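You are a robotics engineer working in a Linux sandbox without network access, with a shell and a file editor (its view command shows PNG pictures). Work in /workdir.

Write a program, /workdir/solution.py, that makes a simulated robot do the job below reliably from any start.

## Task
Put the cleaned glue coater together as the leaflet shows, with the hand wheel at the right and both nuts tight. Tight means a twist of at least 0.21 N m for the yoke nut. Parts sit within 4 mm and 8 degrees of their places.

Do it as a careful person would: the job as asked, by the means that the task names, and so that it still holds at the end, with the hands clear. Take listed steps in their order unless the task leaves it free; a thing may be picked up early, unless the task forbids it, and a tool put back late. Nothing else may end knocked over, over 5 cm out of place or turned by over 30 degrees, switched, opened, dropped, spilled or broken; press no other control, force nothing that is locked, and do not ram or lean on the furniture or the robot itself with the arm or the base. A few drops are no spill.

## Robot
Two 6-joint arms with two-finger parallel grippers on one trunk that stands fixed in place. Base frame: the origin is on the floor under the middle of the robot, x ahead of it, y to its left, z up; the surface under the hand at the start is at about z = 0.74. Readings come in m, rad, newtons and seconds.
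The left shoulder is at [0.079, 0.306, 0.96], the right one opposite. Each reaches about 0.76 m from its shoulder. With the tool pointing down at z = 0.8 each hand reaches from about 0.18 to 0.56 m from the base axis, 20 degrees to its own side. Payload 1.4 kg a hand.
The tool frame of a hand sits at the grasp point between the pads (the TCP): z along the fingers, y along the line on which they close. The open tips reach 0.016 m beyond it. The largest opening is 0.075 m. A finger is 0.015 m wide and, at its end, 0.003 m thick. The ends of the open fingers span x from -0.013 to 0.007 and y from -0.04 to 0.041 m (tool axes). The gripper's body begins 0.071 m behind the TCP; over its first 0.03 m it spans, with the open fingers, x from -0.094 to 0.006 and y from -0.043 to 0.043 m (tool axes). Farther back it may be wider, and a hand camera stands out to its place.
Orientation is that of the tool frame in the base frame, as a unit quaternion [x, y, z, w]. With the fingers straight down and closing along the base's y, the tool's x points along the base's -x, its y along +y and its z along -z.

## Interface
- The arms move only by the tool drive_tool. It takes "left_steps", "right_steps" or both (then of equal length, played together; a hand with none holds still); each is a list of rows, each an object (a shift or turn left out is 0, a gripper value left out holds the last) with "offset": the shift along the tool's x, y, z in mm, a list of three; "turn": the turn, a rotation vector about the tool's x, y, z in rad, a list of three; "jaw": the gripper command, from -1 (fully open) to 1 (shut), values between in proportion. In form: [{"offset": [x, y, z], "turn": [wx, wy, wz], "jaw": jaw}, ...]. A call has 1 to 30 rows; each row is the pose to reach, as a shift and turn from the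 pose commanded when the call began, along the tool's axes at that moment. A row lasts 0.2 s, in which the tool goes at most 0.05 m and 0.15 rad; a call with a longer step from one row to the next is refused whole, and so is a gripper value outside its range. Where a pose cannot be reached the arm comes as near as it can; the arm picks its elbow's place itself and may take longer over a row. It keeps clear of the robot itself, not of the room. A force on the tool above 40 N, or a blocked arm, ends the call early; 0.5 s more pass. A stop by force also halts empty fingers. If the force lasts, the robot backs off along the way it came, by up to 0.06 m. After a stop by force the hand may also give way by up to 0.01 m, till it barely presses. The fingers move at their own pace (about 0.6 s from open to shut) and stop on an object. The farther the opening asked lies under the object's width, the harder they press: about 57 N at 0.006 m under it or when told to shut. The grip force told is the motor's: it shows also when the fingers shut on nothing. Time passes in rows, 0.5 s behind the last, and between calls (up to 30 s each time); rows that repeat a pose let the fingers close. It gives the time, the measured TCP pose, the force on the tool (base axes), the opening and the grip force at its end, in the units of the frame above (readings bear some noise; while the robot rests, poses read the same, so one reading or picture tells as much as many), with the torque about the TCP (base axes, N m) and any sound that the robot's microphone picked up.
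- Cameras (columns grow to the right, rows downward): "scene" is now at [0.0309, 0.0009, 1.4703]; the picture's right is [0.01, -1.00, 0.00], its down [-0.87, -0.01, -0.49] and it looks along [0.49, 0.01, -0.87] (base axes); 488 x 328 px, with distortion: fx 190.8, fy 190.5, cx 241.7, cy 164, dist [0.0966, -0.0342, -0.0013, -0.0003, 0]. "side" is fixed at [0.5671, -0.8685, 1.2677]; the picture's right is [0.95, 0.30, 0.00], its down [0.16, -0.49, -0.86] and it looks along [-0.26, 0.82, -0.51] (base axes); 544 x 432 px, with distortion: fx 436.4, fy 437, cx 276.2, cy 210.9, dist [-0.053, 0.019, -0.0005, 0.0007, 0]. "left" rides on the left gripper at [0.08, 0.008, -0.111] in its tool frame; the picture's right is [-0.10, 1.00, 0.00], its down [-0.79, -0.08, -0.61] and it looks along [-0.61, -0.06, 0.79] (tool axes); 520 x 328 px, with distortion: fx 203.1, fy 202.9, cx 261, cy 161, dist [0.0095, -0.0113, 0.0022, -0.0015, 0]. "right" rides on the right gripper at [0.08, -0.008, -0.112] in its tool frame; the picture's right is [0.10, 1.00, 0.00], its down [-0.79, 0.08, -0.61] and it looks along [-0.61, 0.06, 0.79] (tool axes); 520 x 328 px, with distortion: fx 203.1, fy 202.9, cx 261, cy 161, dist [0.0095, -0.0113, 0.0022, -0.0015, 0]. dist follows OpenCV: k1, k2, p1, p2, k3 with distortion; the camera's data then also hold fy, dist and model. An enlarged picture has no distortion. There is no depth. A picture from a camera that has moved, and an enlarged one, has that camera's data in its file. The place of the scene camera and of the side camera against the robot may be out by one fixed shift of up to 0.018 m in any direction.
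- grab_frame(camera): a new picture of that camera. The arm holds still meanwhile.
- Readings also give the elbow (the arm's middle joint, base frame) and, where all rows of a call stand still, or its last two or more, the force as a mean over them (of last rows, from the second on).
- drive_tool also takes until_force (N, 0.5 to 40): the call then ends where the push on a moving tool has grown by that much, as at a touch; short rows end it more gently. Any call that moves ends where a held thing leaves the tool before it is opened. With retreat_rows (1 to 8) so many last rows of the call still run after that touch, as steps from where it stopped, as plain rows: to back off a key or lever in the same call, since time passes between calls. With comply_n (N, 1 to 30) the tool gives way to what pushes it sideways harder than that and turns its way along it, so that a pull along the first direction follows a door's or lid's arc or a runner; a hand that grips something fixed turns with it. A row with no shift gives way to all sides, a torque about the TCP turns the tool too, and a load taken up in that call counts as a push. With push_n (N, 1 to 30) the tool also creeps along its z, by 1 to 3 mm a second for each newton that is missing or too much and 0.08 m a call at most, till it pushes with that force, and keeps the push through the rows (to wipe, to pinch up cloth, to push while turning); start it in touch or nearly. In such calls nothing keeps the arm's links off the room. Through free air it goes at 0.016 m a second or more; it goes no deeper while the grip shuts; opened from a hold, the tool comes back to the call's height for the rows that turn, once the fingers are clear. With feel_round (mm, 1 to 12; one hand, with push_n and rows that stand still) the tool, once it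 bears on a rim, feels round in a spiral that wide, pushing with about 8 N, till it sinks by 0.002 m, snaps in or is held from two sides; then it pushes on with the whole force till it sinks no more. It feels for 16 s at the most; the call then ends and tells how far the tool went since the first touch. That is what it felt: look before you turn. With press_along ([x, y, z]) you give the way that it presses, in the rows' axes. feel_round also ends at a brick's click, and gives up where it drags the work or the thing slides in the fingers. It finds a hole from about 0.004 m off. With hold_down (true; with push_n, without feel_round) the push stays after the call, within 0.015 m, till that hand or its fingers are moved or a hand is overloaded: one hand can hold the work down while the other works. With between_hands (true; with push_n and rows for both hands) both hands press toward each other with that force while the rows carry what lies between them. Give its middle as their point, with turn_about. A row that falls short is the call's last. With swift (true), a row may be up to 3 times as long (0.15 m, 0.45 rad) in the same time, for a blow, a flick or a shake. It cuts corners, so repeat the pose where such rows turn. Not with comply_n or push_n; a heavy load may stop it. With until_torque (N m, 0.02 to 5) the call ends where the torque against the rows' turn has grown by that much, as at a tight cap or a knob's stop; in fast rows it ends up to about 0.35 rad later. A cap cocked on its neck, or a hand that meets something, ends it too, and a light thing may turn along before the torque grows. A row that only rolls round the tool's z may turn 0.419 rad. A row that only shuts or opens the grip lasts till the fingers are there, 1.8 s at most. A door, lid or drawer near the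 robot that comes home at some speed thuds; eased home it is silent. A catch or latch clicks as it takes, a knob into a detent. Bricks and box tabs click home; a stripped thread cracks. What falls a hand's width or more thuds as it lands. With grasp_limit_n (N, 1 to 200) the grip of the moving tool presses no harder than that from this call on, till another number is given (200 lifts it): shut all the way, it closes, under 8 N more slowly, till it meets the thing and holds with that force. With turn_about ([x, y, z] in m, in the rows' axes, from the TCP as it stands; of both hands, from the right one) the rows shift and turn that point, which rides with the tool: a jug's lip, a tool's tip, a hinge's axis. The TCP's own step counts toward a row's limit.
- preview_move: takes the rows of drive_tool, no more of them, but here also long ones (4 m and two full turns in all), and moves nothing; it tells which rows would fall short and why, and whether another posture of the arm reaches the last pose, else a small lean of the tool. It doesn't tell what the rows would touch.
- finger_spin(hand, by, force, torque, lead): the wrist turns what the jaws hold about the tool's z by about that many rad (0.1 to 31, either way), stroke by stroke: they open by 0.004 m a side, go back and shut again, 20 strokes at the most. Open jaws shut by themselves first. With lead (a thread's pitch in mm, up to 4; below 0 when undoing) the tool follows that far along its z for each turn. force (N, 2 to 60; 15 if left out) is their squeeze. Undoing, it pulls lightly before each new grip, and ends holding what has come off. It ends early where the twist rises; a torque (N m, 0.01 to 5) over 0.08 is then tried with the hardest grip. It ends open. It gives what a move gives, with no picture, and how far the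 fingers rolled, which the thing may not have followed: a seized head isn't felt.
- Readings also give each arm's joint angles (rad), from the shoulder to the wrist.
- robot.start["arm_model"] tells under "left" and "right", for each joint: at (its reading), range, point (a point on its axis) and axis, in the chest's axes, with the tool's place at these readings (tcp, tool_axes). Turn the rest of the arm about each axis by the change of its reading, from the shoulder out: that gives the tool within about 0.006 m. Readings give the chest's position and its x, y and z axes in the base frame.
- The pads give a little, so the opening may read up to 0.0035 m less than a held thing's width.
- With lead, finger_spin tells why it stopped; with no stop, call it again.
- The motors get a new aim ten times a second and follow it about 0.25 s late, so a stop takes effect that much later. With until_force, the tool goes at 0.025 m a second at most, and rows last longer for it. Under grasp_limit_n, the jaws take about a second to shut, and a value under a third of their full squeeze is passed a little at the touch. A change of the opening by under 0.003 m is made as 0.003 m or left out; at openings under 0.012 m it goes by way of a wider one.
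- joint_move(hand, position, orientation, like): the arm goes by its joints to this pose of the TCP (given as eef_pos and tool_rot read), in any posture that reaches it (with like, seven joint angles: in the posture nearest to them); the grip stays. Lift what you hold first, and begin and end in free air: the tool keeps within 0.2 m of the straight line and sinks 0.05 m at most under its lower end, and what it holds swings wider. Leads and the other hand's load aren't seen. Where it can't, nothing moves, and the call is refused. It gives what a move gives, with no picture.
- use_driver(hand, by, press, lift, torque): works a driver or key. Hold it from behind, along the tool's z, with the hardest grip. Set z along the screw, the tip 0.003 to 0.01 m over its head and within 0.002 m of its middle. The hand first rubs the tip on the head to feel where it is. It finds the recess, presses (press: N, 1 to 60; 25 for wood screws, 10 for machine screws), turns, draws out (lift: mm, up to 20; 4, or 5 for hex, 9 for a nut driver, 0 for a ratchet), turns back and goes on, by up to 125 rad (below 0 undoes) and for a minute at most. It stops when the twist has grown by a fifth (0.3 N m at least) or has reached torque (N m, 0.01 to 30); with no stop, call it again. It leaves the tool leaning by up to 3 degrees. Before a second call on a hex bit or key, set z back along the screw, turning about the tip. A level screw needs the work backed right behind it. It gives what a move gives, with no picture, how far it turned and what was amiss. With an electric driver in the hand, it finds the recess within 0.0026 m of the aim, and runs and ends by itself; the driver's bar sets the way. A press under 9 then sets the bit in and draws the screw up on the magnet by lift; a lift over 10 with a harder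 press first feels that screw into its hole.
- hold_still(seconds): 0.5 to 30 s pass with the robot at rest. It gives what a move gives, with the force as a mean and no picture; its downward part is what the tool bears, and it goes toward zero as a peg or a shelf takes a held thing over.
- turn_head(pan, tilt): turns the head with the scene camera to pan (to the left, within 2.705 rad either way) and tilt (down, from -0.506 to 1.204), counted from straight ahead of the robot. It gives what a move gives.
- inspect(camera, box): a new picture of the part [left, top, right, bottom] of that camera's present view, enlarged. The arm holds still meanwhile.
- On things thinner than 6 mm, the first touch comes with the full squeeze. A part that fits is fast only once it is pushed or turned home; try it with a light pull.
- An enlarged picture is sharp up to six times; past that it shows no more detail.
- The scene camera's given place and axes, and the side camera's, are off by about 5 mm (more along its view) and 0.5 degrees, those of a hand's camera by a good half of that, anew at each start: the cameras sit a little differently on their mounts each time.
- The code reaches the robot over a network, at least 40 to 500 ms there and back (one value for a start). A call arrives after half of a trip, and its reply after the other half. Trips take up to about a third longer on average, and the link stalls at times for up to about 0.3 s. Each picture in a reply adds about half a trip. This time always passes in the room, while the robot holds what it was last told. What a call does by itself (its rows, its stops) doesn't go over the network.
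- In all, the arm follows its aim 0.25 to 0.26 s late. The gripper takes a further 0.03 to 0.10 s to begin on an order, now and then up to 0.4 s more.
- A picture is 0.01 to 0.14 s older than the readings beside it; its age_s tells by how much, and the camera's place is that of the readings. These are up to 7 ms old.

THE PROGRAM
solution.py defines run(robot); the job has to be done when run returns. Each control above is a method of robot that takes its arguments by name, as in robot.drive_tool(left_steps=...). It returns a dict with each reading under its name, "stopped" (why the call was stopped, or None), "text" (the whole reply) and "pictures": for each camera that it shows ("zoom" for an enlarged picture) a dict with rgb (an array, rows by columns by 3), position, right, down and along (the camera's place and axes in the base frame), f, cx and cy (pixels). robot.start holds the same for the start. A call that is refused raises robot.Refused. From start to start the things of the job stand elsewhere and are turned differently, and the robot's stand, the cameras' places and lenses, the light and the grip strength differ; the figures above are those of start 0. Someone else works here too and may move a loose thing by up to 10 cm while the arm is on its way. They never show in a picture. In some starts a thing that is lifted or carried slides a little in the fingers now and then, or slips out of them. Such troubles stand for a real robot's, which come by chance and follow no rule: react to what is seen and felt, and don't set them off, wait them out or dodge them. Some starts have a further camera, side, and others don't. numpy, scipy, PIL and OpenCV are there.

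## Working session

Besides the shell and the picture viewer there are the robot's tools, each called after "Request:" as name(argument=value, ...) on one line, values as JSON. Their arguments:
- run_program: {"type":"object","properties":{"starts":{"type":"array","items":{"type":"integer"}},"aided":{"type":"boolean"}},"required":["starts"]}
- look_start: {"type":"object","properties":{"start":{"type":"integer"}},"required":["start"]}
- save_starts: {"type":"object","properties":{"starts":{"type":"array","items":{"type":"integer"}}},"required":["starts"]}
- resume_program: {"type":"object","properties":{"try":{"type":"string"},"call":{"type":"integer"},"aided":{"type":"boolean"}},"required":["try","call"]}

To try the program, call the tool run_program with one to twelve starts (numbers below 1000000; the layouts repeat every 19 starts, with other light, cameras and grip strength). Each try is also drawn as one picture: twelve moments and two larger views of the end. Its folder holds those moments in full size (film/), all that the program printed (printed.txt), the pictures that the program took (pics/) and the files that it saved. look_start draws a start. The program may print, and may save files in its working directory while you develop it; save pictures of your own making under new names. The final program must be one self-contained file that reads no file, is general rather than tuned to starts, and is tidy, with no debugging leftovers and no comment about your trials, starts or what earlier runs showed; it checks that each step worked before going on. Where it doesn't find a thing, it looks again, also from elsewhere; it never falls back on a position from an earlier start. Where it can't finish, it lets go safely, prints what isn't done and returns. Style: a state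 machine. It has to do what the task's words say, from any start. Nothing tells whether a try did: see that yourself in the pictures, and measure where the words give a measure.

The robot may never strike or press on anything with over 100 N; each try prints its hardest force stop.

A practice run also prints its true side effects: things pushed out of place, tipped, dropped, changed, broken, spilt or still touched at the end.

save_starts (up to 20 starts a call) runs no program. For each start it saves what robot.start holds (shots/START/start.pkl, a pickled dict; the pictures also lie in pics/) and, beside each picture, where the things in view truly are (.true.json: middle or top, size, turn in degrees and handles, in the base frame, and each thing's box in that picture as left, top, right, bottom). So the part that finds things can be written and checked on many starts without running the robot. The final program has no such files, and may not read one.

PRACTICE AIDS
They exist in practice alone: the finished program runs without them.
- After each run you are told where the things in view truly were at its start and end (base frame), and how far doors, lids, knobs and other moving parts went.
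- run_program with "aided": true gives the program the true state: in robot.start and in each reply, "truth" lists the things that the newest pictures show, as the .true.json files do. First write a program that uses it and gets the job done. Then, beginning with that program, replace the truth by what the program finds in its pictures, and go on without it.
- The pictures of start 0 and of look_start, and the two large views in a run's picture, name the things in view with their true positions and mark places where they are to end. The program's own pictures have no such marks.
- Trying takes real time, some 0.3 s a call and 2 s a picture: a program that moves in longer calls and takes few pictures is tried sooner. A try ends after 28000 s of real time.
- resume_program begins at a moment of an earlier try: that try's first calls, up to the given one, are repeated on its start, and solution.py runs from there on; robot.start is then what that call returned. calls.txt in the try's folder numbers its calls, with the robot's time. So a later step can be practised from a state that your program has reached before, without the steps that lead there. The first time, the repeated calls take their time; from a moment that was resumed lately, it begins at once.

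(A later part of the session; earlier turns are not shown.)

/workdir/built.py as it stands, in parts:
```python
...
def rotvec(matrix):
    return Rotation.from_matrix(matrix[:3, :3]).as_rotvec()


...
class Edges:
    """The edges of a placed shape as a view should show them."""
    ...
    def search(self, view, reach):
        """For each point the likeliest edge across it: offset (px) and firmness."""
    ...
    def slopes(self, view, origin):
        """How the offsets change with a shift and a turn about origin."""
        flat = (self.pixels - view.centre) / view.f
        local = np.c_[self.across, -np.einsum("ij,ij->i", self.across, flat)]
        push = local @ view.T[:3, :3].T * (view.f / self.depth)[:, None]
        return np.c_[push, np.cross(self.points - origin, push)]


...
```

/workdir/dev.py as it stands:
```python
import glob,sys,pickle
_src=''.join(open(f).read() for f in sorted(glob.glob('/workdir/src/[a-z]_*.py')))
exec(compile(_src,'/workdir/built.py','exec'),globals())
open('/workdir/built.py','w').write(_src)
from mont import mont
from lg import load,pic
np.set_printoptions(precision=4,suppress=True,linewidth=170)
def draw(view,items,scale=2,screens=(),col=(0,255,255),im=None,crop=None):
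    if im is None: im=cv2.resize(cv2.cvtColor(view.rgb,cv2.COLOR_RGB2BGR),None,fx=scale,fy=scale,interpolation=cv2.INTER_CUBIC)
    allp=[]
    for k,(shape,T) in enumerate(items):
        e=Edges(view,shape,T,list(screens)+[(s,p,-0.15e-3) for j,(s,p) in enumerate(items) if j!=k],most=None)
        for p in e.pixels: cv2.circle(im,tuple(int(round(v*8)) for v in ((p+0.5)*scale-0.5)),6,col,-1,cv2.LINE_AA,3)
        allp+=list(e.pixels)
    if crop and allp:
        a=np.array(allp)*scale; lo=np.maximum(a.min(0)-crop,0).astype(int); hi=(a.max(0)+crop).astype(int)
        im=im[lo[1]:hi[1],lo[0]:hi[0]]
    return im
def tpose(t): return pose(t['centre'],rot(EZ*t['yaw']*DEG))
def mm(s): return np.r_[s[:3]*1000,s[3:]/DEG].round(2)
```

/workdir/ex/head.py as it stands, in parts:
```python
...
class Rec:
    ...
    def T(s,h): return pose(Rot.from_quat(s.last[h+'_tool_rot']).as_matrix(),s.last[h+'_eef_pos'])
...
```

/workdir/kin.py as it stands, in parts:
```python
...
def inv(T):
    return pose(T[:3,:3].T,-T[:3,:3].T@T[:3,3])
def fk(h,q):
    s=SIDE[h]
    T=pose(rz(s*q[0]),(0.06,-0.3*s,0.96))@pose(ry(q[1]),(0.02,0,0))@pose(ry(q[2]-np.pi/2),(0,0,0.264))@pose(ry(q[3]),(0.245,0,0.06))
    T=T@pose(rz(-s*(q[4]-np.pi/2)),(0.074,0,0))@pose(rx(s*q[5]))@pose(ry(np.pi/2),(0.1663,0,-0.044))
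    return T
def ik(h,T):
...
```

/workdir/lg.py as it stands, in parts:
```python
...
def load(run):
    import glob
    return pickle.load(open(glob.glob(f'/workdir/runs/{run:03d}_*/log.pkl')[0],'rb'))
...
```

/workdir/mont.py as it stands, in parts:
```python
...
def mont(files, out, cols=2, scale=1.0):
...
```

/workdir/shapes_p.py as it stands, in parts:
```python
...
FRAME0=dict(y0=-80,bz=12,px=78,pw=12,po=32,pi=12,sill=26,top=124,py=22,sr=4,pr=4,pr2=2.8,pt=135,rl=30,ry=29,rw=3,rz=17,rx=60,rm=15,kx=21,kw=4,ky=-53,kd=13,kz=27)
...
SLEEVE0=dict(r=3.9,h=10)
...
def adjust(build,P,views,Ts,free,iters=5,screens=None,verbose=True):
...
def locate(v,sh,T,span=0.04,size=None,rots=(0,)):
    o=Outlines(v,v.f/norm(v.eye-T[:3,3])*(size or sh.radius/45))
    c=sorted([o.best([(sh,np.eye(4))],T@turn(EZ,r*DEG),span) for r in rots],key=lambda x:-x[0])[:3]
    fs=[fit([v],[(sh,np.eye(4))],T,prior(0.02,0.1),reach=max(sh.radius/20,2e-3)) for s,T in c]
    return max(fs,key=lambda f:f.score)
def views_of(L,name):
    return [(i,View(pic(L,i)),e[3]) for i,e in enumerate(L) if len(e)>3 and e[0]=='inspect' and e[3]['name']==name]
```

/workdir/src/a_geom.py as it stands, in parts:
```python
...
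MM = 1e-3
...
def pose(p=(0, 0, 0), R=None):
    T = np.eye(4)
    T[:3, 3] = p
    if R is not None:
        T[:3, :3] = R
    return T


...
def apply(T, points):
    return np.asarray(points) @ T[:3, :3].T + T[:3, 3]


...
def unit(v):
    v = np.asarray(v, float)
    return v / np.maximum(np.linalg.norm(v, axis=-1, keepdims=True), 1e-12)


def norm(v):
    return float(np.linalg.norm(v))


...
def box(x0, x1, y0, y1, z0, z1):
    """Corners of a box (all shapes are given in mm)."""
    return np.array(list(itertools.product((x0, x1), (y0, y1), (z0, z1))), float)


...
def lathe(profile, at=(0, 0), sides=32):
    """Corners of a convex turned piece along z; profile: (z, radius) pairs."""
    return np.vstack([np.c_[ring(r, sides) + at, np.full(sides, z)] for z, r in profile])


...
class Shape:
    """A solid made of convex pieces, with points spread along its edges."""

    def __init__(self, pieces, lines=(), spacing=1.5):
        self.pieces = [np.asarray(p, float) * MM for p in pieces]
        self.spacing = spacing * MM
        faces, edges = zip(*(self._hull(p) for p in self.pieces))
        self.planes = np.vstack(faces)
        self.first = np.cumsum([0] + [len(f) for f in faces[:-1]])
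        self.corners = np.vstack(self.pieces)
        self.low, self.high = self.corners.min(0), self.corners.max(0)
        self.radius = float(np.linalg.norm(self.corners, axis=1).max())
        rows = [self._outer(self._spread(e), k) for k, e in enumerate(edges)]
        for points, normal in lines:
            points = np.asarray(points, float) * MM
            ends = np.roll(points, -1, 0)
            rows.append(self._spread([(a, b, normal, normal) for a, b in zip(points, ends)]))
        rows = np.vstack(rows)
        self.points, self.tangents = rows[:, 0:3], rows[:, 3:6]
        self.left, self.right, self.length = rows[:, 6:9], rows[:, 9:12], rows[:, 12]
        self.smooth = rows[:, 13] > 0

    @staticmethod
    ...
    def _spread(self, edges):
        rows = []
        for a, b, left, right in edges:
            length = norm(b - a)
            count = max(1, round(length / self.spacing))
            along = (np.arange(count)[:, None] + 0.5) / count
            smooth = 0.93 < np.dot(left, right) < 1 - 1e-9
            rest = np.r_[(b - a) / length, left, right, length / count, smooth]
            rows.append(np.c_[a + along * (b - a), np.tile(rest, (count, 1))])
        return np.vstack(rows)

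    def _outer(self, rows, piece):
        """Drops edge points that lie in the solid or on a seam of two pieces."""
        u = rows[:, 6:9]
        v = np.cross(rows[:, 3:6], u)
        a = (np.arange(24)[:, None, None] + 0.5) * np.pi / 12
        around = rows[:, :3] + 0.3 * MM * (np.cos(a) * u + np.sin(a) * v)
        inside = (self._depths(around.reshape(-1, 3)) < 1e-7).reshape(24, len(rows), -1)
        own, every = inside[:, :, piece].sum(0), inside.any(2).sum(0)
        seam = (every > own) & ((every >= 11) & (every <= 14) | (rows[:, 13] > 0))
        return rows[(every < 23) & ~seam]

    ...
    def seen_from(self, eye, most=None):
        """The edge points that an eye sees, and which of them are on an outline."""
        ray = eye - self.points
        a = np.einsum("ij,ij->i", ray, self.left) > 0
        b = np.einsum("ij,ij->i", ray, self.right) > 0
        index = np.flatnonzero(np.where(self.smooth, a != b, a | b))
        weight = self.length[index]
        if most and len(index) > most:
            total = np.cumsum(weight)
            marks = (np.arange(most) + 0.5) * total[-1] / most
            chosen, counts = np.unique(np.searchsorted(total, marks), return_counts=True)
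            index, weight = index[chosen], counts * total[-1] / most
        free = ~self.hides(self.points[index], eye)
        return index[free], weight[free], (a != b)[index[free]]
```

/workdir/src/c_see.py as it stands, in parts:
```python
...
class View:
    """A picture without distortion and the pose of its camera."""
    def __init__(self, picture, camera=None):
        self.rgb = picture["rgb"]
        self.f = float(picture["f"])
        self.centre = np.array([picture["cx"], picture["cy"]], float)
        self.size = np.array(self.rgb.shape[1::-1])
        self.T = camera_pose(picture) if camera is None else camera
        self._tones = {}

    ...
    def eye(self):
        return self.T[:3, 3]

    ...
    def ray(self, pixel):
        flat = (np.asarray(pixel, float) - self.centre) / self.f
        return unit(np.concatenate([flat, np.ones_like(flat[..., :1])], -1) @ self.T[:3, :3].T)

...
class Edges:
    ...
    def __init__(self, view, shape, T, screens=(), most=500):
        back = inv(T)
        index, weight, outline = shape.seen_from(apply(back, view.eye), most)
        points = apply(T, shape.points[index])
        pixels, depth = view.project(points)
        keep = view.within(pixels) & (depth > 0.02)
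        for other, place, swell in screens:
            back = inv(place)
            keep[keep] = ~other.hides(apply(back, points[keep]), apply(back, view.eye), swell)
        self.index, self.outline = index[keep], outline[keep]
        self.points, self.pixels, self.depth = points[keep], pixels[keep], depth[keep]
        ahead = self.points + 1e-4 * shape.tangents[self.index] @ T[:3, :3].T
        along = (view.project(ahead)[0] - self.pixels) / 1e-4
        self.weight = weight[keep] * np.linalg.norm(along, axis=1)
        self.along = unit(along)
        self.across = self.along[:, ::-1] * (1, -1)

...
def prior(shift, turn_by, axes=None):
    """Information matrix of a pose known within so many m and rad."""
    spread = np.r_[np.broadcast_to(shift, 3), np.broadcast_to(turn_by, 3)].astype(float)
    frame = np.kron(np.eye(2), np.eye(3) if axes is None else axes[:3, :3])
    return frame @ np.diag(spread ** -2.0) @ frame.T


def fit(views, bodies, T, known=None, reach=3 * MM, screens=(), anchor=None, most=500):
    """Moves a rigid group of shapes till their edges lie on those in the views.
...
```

View /workdir/v/b.png

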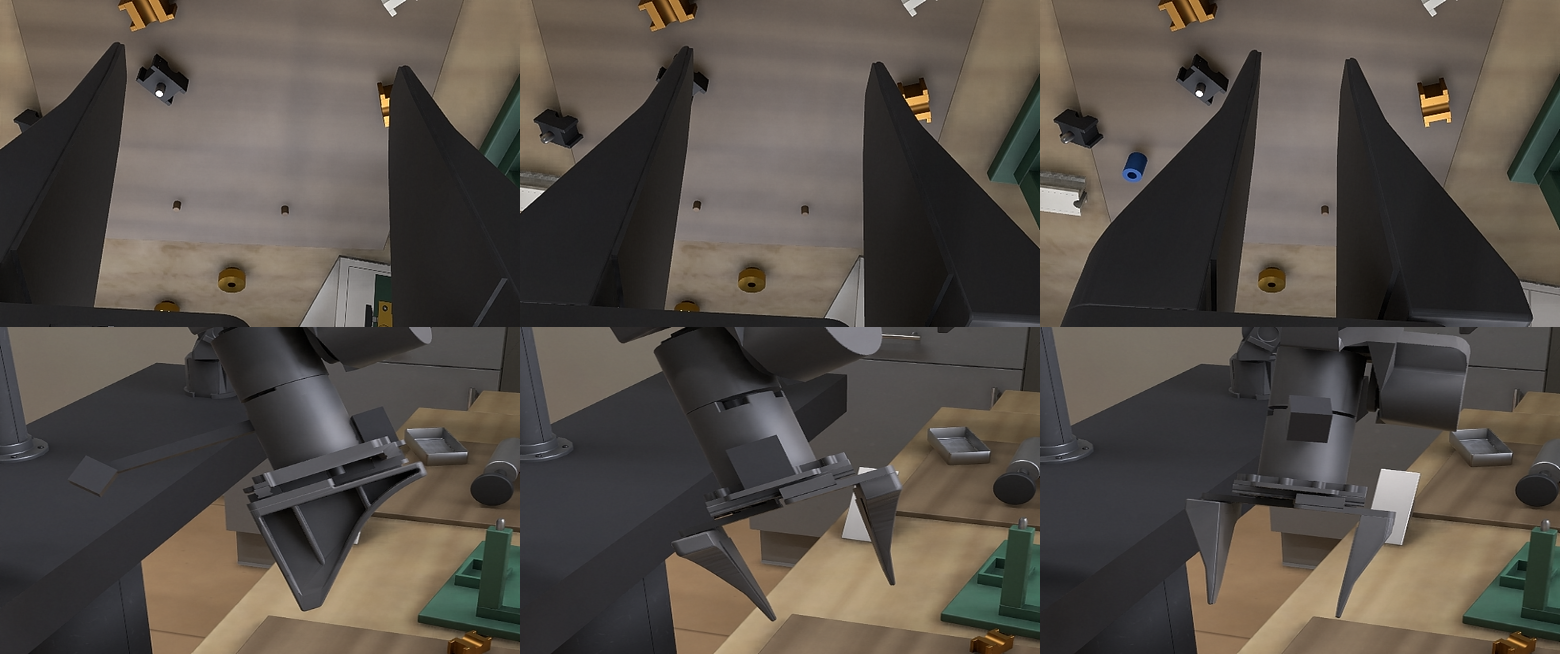

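View /workdir/v/a.png

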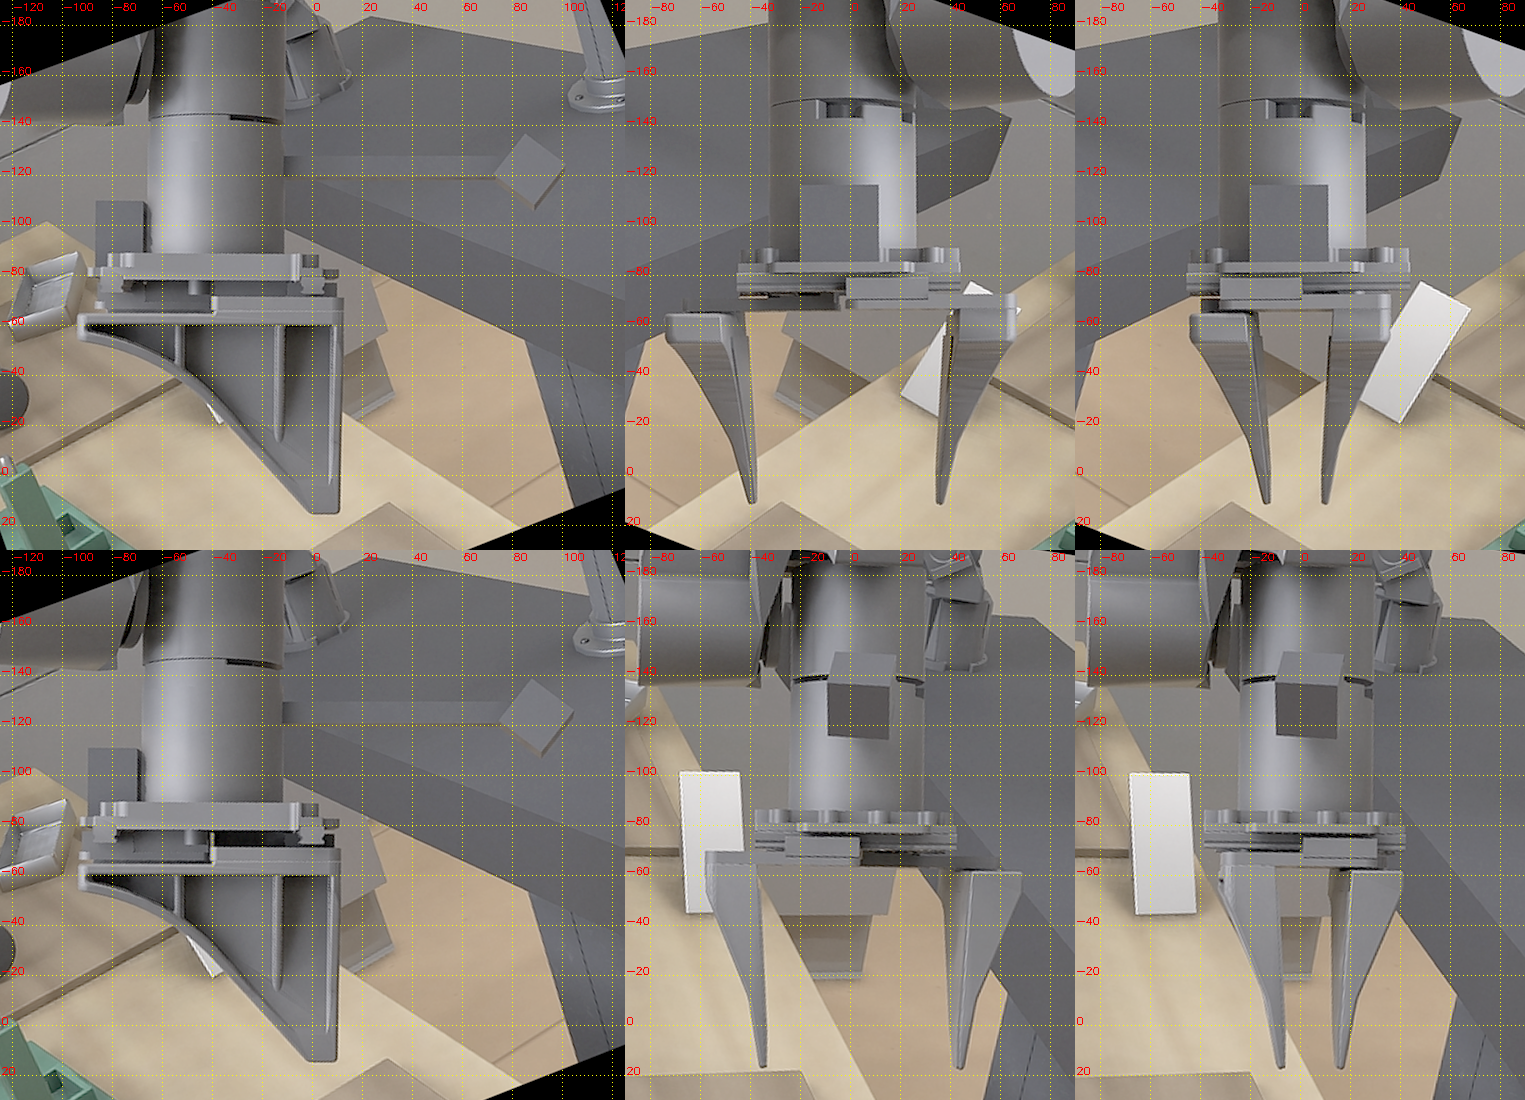

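```bash
cd /workdir; python3 - <<'E'
import re
s=open('src/a_geom.py').read()
s=s.replace('''    def __init__(self, pieces, lines=(), spacing=1.5):
        self.pieces = [np.asarray(p, float) * MM for p in pieces]
        self.spacing = spacing * MM
''','''    def __init__(self, pieces, lines=(), spacing=1.5, rounding=0.0):
        self.pieces = [np.asarray(p, float) * MM for p in pieces]
        self.spacing = spacing * MM
''')
s=s.replace('''        rows = [self._outer(self._spread(e), k) for k, e in enumerate(edges)]
''','''        radii = np.broadcast_to(rounding, len(edges)) * MM
        rows = [self._outer(self._spread(e), k, radii[k]) for k, e in enumerate(edges)]
''')
s=s.replace('''        self.smooth = rows[:, 13] > 0
''','''        self.smooth, self.rounding = rows[:, 13] > 0, rows[:, 14]
''')
s=s.replace('length / count, smooth]','length / count, smooth, 0]')
s=s.replace('def _outer(self, rows, piece):','def _outer(self, rows, piece, rounding):')
s=s.replace('''        return rows[(every < 23) & ~seam]''','''        rows[:, 14] = rounding * (every == own) * (np.abs(np.sum(u * rows[:, 9:12], 1)) < 0.1)
        return rows[(every < 23) & ~seam]''')
s=s.replace('''        """The edge points that an eye sees, and which of them are on an outline."""''','''        """The edge points that an eye sees: index, place, length and whether on an outline."""''')
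s=s.replace('''        return index[free], weight[free], (a != b)[index[free]]''','''        index, outline = index[free], (a != b)[index[free]]
        corner = self.left[index] + self.right[index]
        graze = unit(np.cross(ray[index], self.tangents[index]))
        graze *= np.sign(np.sum(graze * corner, 1, keepdims=True))
        bulge = np.where(outline[:, None], graze, unit(corner))
        points = self.points[index] + self.rounding[index, None] * (bulge - corner)
        return index, points, weight[free], outline''')
open('src/a_geom.py','w').write(s)
s=open('src/c_see.py').read()
s=s.replace('''        index, weight, outline = shape.seen_from(apply(back, view.eye), most)
        points = apply(T, shape.points[index])''','''        index, points, weight, outline = shape.seen_from(apply(back, view.eye), most)
        points = apply(T, points)''')
open('src/c_see.py','w').write(s)
E
cat > fit_frame.py <<'E'
from shapes_p import *
def frame2(P):
    p=[box(-100,100,P['y0'],P['y0']+125,0,P['bz'])];r=[P['r0']]
    for s in (-1,1):
        x0,x1=s*(P['px']-P['pw']/2),s*(P['px']+P['pw']/2)
        p.append(box(x0,x1,-P['po'],P['po'],P['bz'],P['sill']));r.append(P['r1'])
        for t in (-1,1):
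            p.append(box(x0,x1,t*P['pi'],t*P['po'],P['sill'],P['top']));r.append(P['r1'])
            at=(s*P['px'],t*P['py']);r.append(0)
            if s==t: p.append(lathe(((P['top'],P['sr']),(148-P['sc'],P['sr']),(148,P['sr']-P['sd'])),at,20))
            else: p.append(lathe(((P['top'],P['pr']),(P['pt']-P['pc'],P['pr']),(P['pt'],P['pr2'])),at,20))
        p.append(box(-P['rl'],P['rl'],s*P['ry'],s*(P['ry']+P['rw']),P['bz'],P['rz']))
        p.append(box(s*P['rx'],s*(P['rx']+P['rw']),-P['rm'],P['rm'],P['bz'],P['rz']))
        p.append(box(s*P['kx'],s*(P['kx']+P['kw']),P['ky']-P['kd']-P['kw'],P['ky']+P['kd']+P['kw'],P['bz'],P['kz']))
        p.append(box(-P['kx'],P['kx'],P['ky']+s*P['kd'],P['ky']+s*(P['kd']+P['kw']),P['bz'],P['kz']))
        r+=[P['r2']]*4
    return Shape(p,spacing=2.0,rounding=r)
FR=dict(FRAME0); FR.update(y0=-80,bz=12,px=78,pw=12,po=32,pi=12,sill=26,top=121.5,py=22,sr=3.8,pr=3.7,pr2=2.6,pt=133.4,ry=29.8,rw=1.5,rz=16,rx=60.5,rm=14.5,kx=20.4,ky=-54.1,kd=12.5,kz=26,r0=1,r1=1,r2=0.5,sc=1,sd=0.8,pc=3)
if __name__=='__main__':
    L=load(5); vs=views_of(L,'coater frame'); sh=frame2(FR); V=[];Ts=[]
    L6=load(6); t=L6[0][2]['truth'][0]; T0=tpose(t)@pose((0,0.0175,-0.074))
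    cand=[v for i,v,t in vs]+[View(pic(L6,i)) for i,e in enumerate(L6) if len(e)>3 and isinstance(e[3],str)][::3]
    for v in cand:
        f=locate(v,sh,T0,0.04,2e-3,(-4,0,4))
        if f.share>0.55: V.append(v);Ts.append(f.T)
    print(len(V),[round(v.f/norm(v.eye-T0[:3,3])/1000,1) for v in V])
    def total(P):
        sh=frame2(P); fs=[fit([v],[(sh,np.eye(4))],T,prior(0.05,0.5),reach=1e-3,most=1200) for v,T in zip(V,Ts)]
        return np.mean([f.share for f in fs])
    for k in ('r0','r1','r2'):
        sc={r:total({**FR,k:r}) for r in (0,0.7,1.4,2.1,3)}; print(k,{a:round(b,4) for a,b in sc.items()}); FR[k]=max(sc,key=sc.get)
    P,Ts=adjust(frame2,FR,V,Ts,['y0','bz','px','pw','po','pi','sill','top','py','sr','pr','pr2','pt','ry','rz','rx','kx','ky','kd','kz','kw','sc','sd','pc'],iters=4)
    pickle.dump((P,V,Ts),open('frame_fit.pkl','wb'))
E
python3 fit_frame.py 2>&1 | sed 's/np.float64//g'
```

```text
20 [1.3, 1.8, 1.0, 1.1, 1.0, 1.1, 1.1, 1.1, 1.1, 1.1, 1.1, 1.0, 1.0, 1.1, 1.1, 1.0, 1.1, 1.0, 1.0, 1.1]
r0 {0: (0.6936), 0.7: (0.7026), 1.4: (0.7077), 2.1: (0.7088), 3: (0.7048)}
r1 {0: (0.682), 0.7: (0.7019), 1.4: (0.7161), 2.1: (0.7216), 3: (0.7121)}
r2 {0: (0.7233), 0.7: (0.7207), 1.4: (0.717), 2.1: (0.7095), 3: (0.6989)}
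y0=-80.47±0.03, bz=11.96±0.05, px=78.06±0.02, pw=12.11±0.03, po=32.02±0.02, pi=12.23±0.02, sill=25.53±0.08, top=121.44±0.07, py=22.11±0.03, sr=3.69±0.03, pr=3.47±0.04, pr2=2.56±0.08, pt=133.43±0.10, ry=29.88±0.03, rz=15.97±0.07, rx=60.25±0.04, kx=20.27±0.04, ky=-54.08±0.04, kd=12.39±0.03, kz=25.80±0.06, kw=4.23±0.04, sc=1.42±0.12, sd=1.25±0.11, pc=2.04±0.38 [(0.77), (0.72), (0.75), (0.73), (0.78), (0.75), (0.76), (0.7), (0.71), (0.64), (0.75), (0.75), (0.75), (0.69), (0.76), (0.68), (0.73), (0.75), (0.72), (0.74)]
```

```bash
cd /workdir; cat > fit_parts.py <<'E'
from shapes_p import *
import shapes_p
L=load(5)
R=[0]
_S=Shape
def S(p,l=(),spacing=1.5): return _S(p,l,spacing,rounding=R[0])
shapes_p.Shape=S
LO=dict(fi=6.6,yh=11.55,r=5.4,d=5.4)
jobs={'lower bearing':(lower,LO,['fi','yh','r','d']),
'middle bearing':(middle,{**LO,'r2':5.4,'d2':5.4},['fi','yh','r','d']),
'upper bearing':(upper,{**LO,'h':16,'pr':3.5,'pr2':2.55,'tp':2,'pt':12.5},['fi','yh','h','pr','pr2','tp']),
'yoke':(yoke,dict(xi=64.7,w=14.2,r=4.4,r2=4.4,hx=78,hy=22),['xi','w','r','r2','hx','hy']),
'feed table':(table,dict(t=3.4,a=19.8,b=11.8,y=0),['t','a','b']),
'yoke nut':(nut,dict(r=4.24,h=10,hub=8),['r','h','hub']),
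'spring sleeve':(sleeve,SLEEVE0,['r','h'])}
for name,(b,P,free) in jobs.items():
    R[0]=0; sh=b(P); V=[];Ts=[]
    if name=='feed table':
        vs=[]
        for s in (9,13):
            LL=pickle.load(open(f'runs/007_start{s}/log.pkl','rb'))
            vs+=[(i,View(pic(LL,i)),e[3]) for i,e in enumerate(LL) if e[0]=='inspect' and isinstance(e[3],dict)]
    else: vs=views_of(L,name)
    for i,v,t in vs:
        if t['tilt'] or v.f/norm(v.eye-t['centre'])<1900*(0.5 if name=='yoke' else 1): continue
        f=locate(v,sh,tpose(t),0.035,None,(-4,0,4))
        if f.share>0.6: V.append(v);Ts.append(f.T)
    sc={}
    for r in (0,0.4,0.8,1.3):
        R[0]=r; sh=b(P); sc[r]=round(float(np.mean([fit([v],[(sh,np.eye(4))],T,prior(0.05,0.5),reach=0.6e-3,most=1200).share for v,T in zip(V,Ts)])),3)
    print(name,len(V),sc); R[0]=max(sc,key=sc.get)
    adjust(b,P,V,Ts,free,iters=3)
E
python3 fit_parts.py 2>&1 | sed 's/np.float64//g'
```

```text
lower bearing 2 {0: 0.765, 0.4: 0.755, 0.8: 0.689, 1.3: 0.608}
fi=6.70±0.02, yh=11.75±0.02, r=5.43±0.01, d=5.63±0.05 [(0.82), (0.78)]
middle bearing 12 {0: 0.725, 0.4: 0.714, 0.8: 0.665, 1.3: 0.587}
fi=6.67±0.01, yh=11.66±0.01, r=5.41±0.01, d=5.44±0.02 [(0.7), (0.7), (0.63), (0.74), (0.69), (0.73), (0.77), (0.79), (0.74), (0.75), (0.74), (0.83)]
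upper bearing 12 {0: 0.756, 0.4: 0.781, 0.8: 0.748, 1.3: 0.669}
fi=6.58±0.01, yh=11.65±0.01, h=15.83±0.01, pr=3.49±0.01, pr2=2.55±0.01, tp=2.09±0.08 [(0.77), (0.74), (0.78), (0.73), (0.84), (0.77), (0.82), (0.82), (0.84), (0.8), (0.83), (0.79)]
yoke 5 {0: 0.9, 0.4: 0.895, 0.8: 0.86, 1.3: 0.818}
xi=64.65±0.06, w=14.21±0.03, r=4.38±0.06, r2=4.38±0.06, hx=77.87±0.07, hy=21.91±0.07 [(0.89), (0.96), (0.86), (0.89), (0.9)]
feed table 8 {0: 0.78, 0.4: 0.767, 0.8: 0.746, 1.3: 0.722}
t=3.46±0.03, a=19.77±0.04, b=11.86±0.04 [(0.87), (0.64), (0.78), (0.88), (0.74), (0.74), (0.87), (0.74)]
yoke nut 5 {0: 0.81, 0.4: 0.761, 0.8: 0.7, 1.3: 0.603}
r=4.21±0.01, h=10.10±0.02, hub=8.30±0.04 [(0.8), (0.76), (0.81), (0.83), (0.87)]
spring sleeve 12 {0: 0.958, 0.4: 0.894, 0.8: 0.791, 1.3: 0.682}
r=3.87±0.01, h=10.01±0.02 [(0.94), (0.96), (0.93), (0.96), (0.96), (0.97), (0.97), (0.97), (0.96), (0.97), (0.96), (0.97)]
```

```bash
cd /workdir; cat > fit_finger.py <<'E'
from shapes_p import *
import kin
def slab(levels):
    return np.array([(x,y,z) for z,x0,x1,y0,y1 in levels for x in (x0,x1) for y in (y0,y1)],float)
def finger(P,s=1):
    lv=[(16,P['xt'],P['xs'],P['i0'],P['t0']),(P['z1'],P['x1'],P['xs1'],P['i1'],P['t1']),(-34,P['x2'],P['xs2'],P['i2'],P['t2']),(-58,-80,P['xs2'],P['i3'],P['t3'])]
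    return Shape([slab(lv[k:k+2])*(1,s,1) for k in range(3)],spacing=1.0)
F0=dict(xt=-4,xs=7,xs1=7,xs2=7.5,i0=0,t0=3,z1=-10,x1=-22,i1=0.5,t1=6,x2=-45,i2=1.2,t2=16,i3=2,t3=26)
D=[]
for s in (9,8,13,3):
    L=pickle.load(open(f'runs/007_start{s}/log.pkl','rb'))
    for h in ('right','left'):
        d=[]
        for i,e in enumerate(L[:24]):
            if e[0]=='inspect' and len(e)>4 and e[4]==h and e[6]>0.01:
                v=View(pic(L,i)); T=kin.fk(h,kin.ik(h,e[5])); v.T=inv(T)@v.T; d.append((v,e[6]))
        D.append((h,d))
if __name__=='__main__':
    for h,d in D: print(h,mm(np.r_[d[0][0].T[:3,3],rotvec(d[0][0].T)]),[g for v,g in d])
    ims=[]
    for h,d in D[:3]:
        for v,g in d[:2]:
            im=draw(v,[(finger(F0,s),pose((0,s*g/2,0))) for s in (1,-1)],1)
            ims.append((255*(im/255.)**0.6).astype(np.uint8))
    mont(ims,'v/a.png',3,1)
E
python3 fit_finger.py
```

```text
right [  81.91   -7.68 -112.23  -30.5   -27.73   81.18] [0.075, 0.049, 0.023, 0.0748]
left [  80.43    6.89 -112.03  -28.48  -31.37   91.76] [0.075, 0.049, 0.023, 0.075]
right [  78.19   -7.15 -112.67  -30.56  -27.71   81.05] [0.075, 0.049, 0.0229, 0.0747]
left [  80.12    8.18 -112.03  -28.46  -31.21   91.66] [0.075, 0.049, 0.0229, 0.0747]
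right [  81.14   -8.93 -112.22  -30.65  -27.61   81.08] [0.0751, 0.049, 0.0231, 0.0745]
left [  79.52    7.74 -111.64  -28.52  -31.25   91.75] [0.0751, 0.049, 0.0231, 0.0745]
right [  78.59   -7.05 -111.92  -30.61  -27.74   81.26] [0.0749, 0.049, 0.0231, 0.0749]
left [  80.3     8.17 -111.54  -28.53  -31.31   91.79] [0.0749, 0.049, 0.0231, 0.0749]
```

View /workdir/v/a.png

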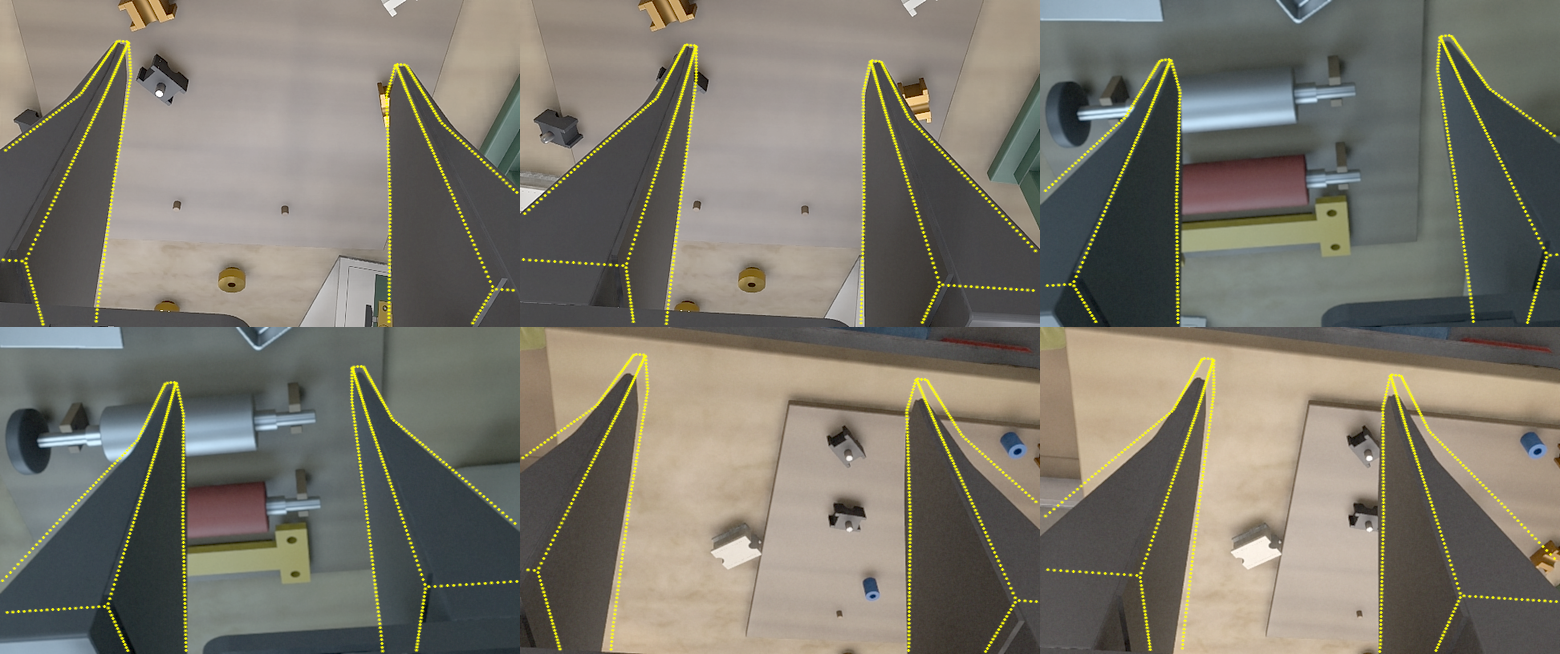

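```bash
cd /workdir; cat > fit_finger2.py <<'E'
from fit_finger import *
from scipy.optimize import least_squares
L=load(6); d=[]
for i in (18,20,22,24):
    v=View(pic(L,i)); T=kin.fk('right',kin.ik('right',L[i][3])); v.T=inv(T)@v.T; d.append((v,L[i][4]))
D.append(('right',d))
def pair(P,g): 
    lv=[(16,P['xt'],P['xs'],P['i0'],P['t0']),(P['z1'],P['x1'],P['xs1'],P['i1'],P['t1']),(-34,P['x2'],P['xs2'],P['i2'],P['t2'])]
    return Shape([(slab(lv[k:k+2])+(0,g*500,0))*(1,s,1) for k in range(2) for s in (1,-1)],spacing=1.0)
keys=['xt','i0','t0','z1','x1','i1','t1','x2','i2','t2']
def one(v,sh,T,reach):
    e=Edges(v,sh,T,most=None); k=e.outline&(sh.points[e.index,2]>-0.0335)
    off,firm=e.search(v,reach); return e,k,off,firm
P=dict(F0); X=[np.zeros(3) for _ in D]
from scipy.spatial import cKDTree
for it in range(7):
    n=len(keys); H=np.zeros((n+3*len(D),)*2); g=np.zeros(len(H)); res=[]
    for m,(h,d) in enumerate(D):
        for v,gap in d[:3]:
            sh=pair(P,gap); reach=(22,14,8,6,4,4,4)[it]; e,k,off,firm=one(v,sh,pose(X[m]),reach)
            J=e.slopes(v,np.zeros(3))[:,:3]; A=np.zeros((len(e),len(H))); A[:,n+3*m:n+3*m+3]=J*1e-3
            if it>1:
              for c,key in enumerate(keys):
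                a=pair({**P,key:P[key]+0.02},gap); _,i=cKDTree(np.c_[a.points,np.abs(a.tangents)*5e-3]).query(np.c_[sh.points,np.abs(sh.tangents)*5e-3])
                dv=a.points[i]-sh.points; dv-=sh.tangents*np.sum(dv*sh.tangents,1)[:,None]; dv[np.linalg.norm(dv,axis=1)>1e-4]=0
                A[:,c]=np.sum(J*dv[e.index],1)/0.02
            w=k*firm*e.weight/12/(1+(off/(reach/2))**2)**2; H+=A.T@(A*w[:,None]); g+=A.T@(w*off); res+=list(off[k&(firm>0.5)])
    H[:n,:n]+=np.eye(n)*20; g[:n]+=20*np.array([F0[k]-P[k] for k in keys])
    H[n:,n:]+=np.eye(3*len(D))*0.3; g[n:]-=0.3*np.ravel(X)*1000
    s=np.linalg.solve(H,g)
    for c,key in enumerate(keys): P[key]+=s[c]
    X=[x+s[n+3*m:n+3*m+3]*1e-3 for m,x in enumerate(X)]
print({k:round(float(P[k]),2) for k in keys},np.median(np.abs(res)))
for (h,d),x in zip(D,X): print(h,'reported',(d[0][0].T[:3,3]*1000).round(1),'fitted',((d[0][0].T[:3,3]-x)*1000).round(1))
E
python3 fit_finger2.py
```

```text
{'xt': -4.36, 'i0': 0.17, 't0': 2.93, 'z1': -9.42, 'x1': -23.23, 'i1': 0.26, 't1': 7.17, 'x2': -45.69, 'i2': 1.97, 't2': 16.6} 0.4291801452636719
right reported [  81.9   -7.7 -112.2] fitted [  80.7   -7.6 -109.9]
left reported [  80.4    6.9 -112. ] fitted [  82.8    6.7 -112.4]
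right reported [  78.2   -7.1 -112.7] fitted [  80.6   -6.  -106.4]
left reported [  80.1    8.2 -112. ] fitted [  81.     6.1 -114.2]
right reported [  81.1   -8.9 -112.2] fitted [  84.4   -5.9 -112.6]
left reported [  79.5    7.7 -111.6] fitted [  85.     6.4 -115.6]
right reported [  78.6   -7.1 -111.9] fitted [  81.9   -8.9 -115.3]
left reported [  80.3    8.2 -111.5] fitted [  80.6   11.4 -109.5]
right reported [  79.1   -9.4 -112. ] fitted [  81.6   -9.  -111.1]
```

```bash
cd /workdir
python3 - <<'E'
from shapes_p import *
L=load(5); ims=[]
for name,ks in (('steel roller',(-3,-1)),('yoke',(-2,-1)),('rubber roller',(-2,-1))):
    vs=views_of(L,name)
    for k in ks: ims.append(cv2.resize((255*(cv2.cvtColor(vs[k][1].rgb,4)/255.)**0.7).astype(np.uint8),(520,328)))
mont(ims,'v/a.png',3,1)
E
```

```text
(no output)
```

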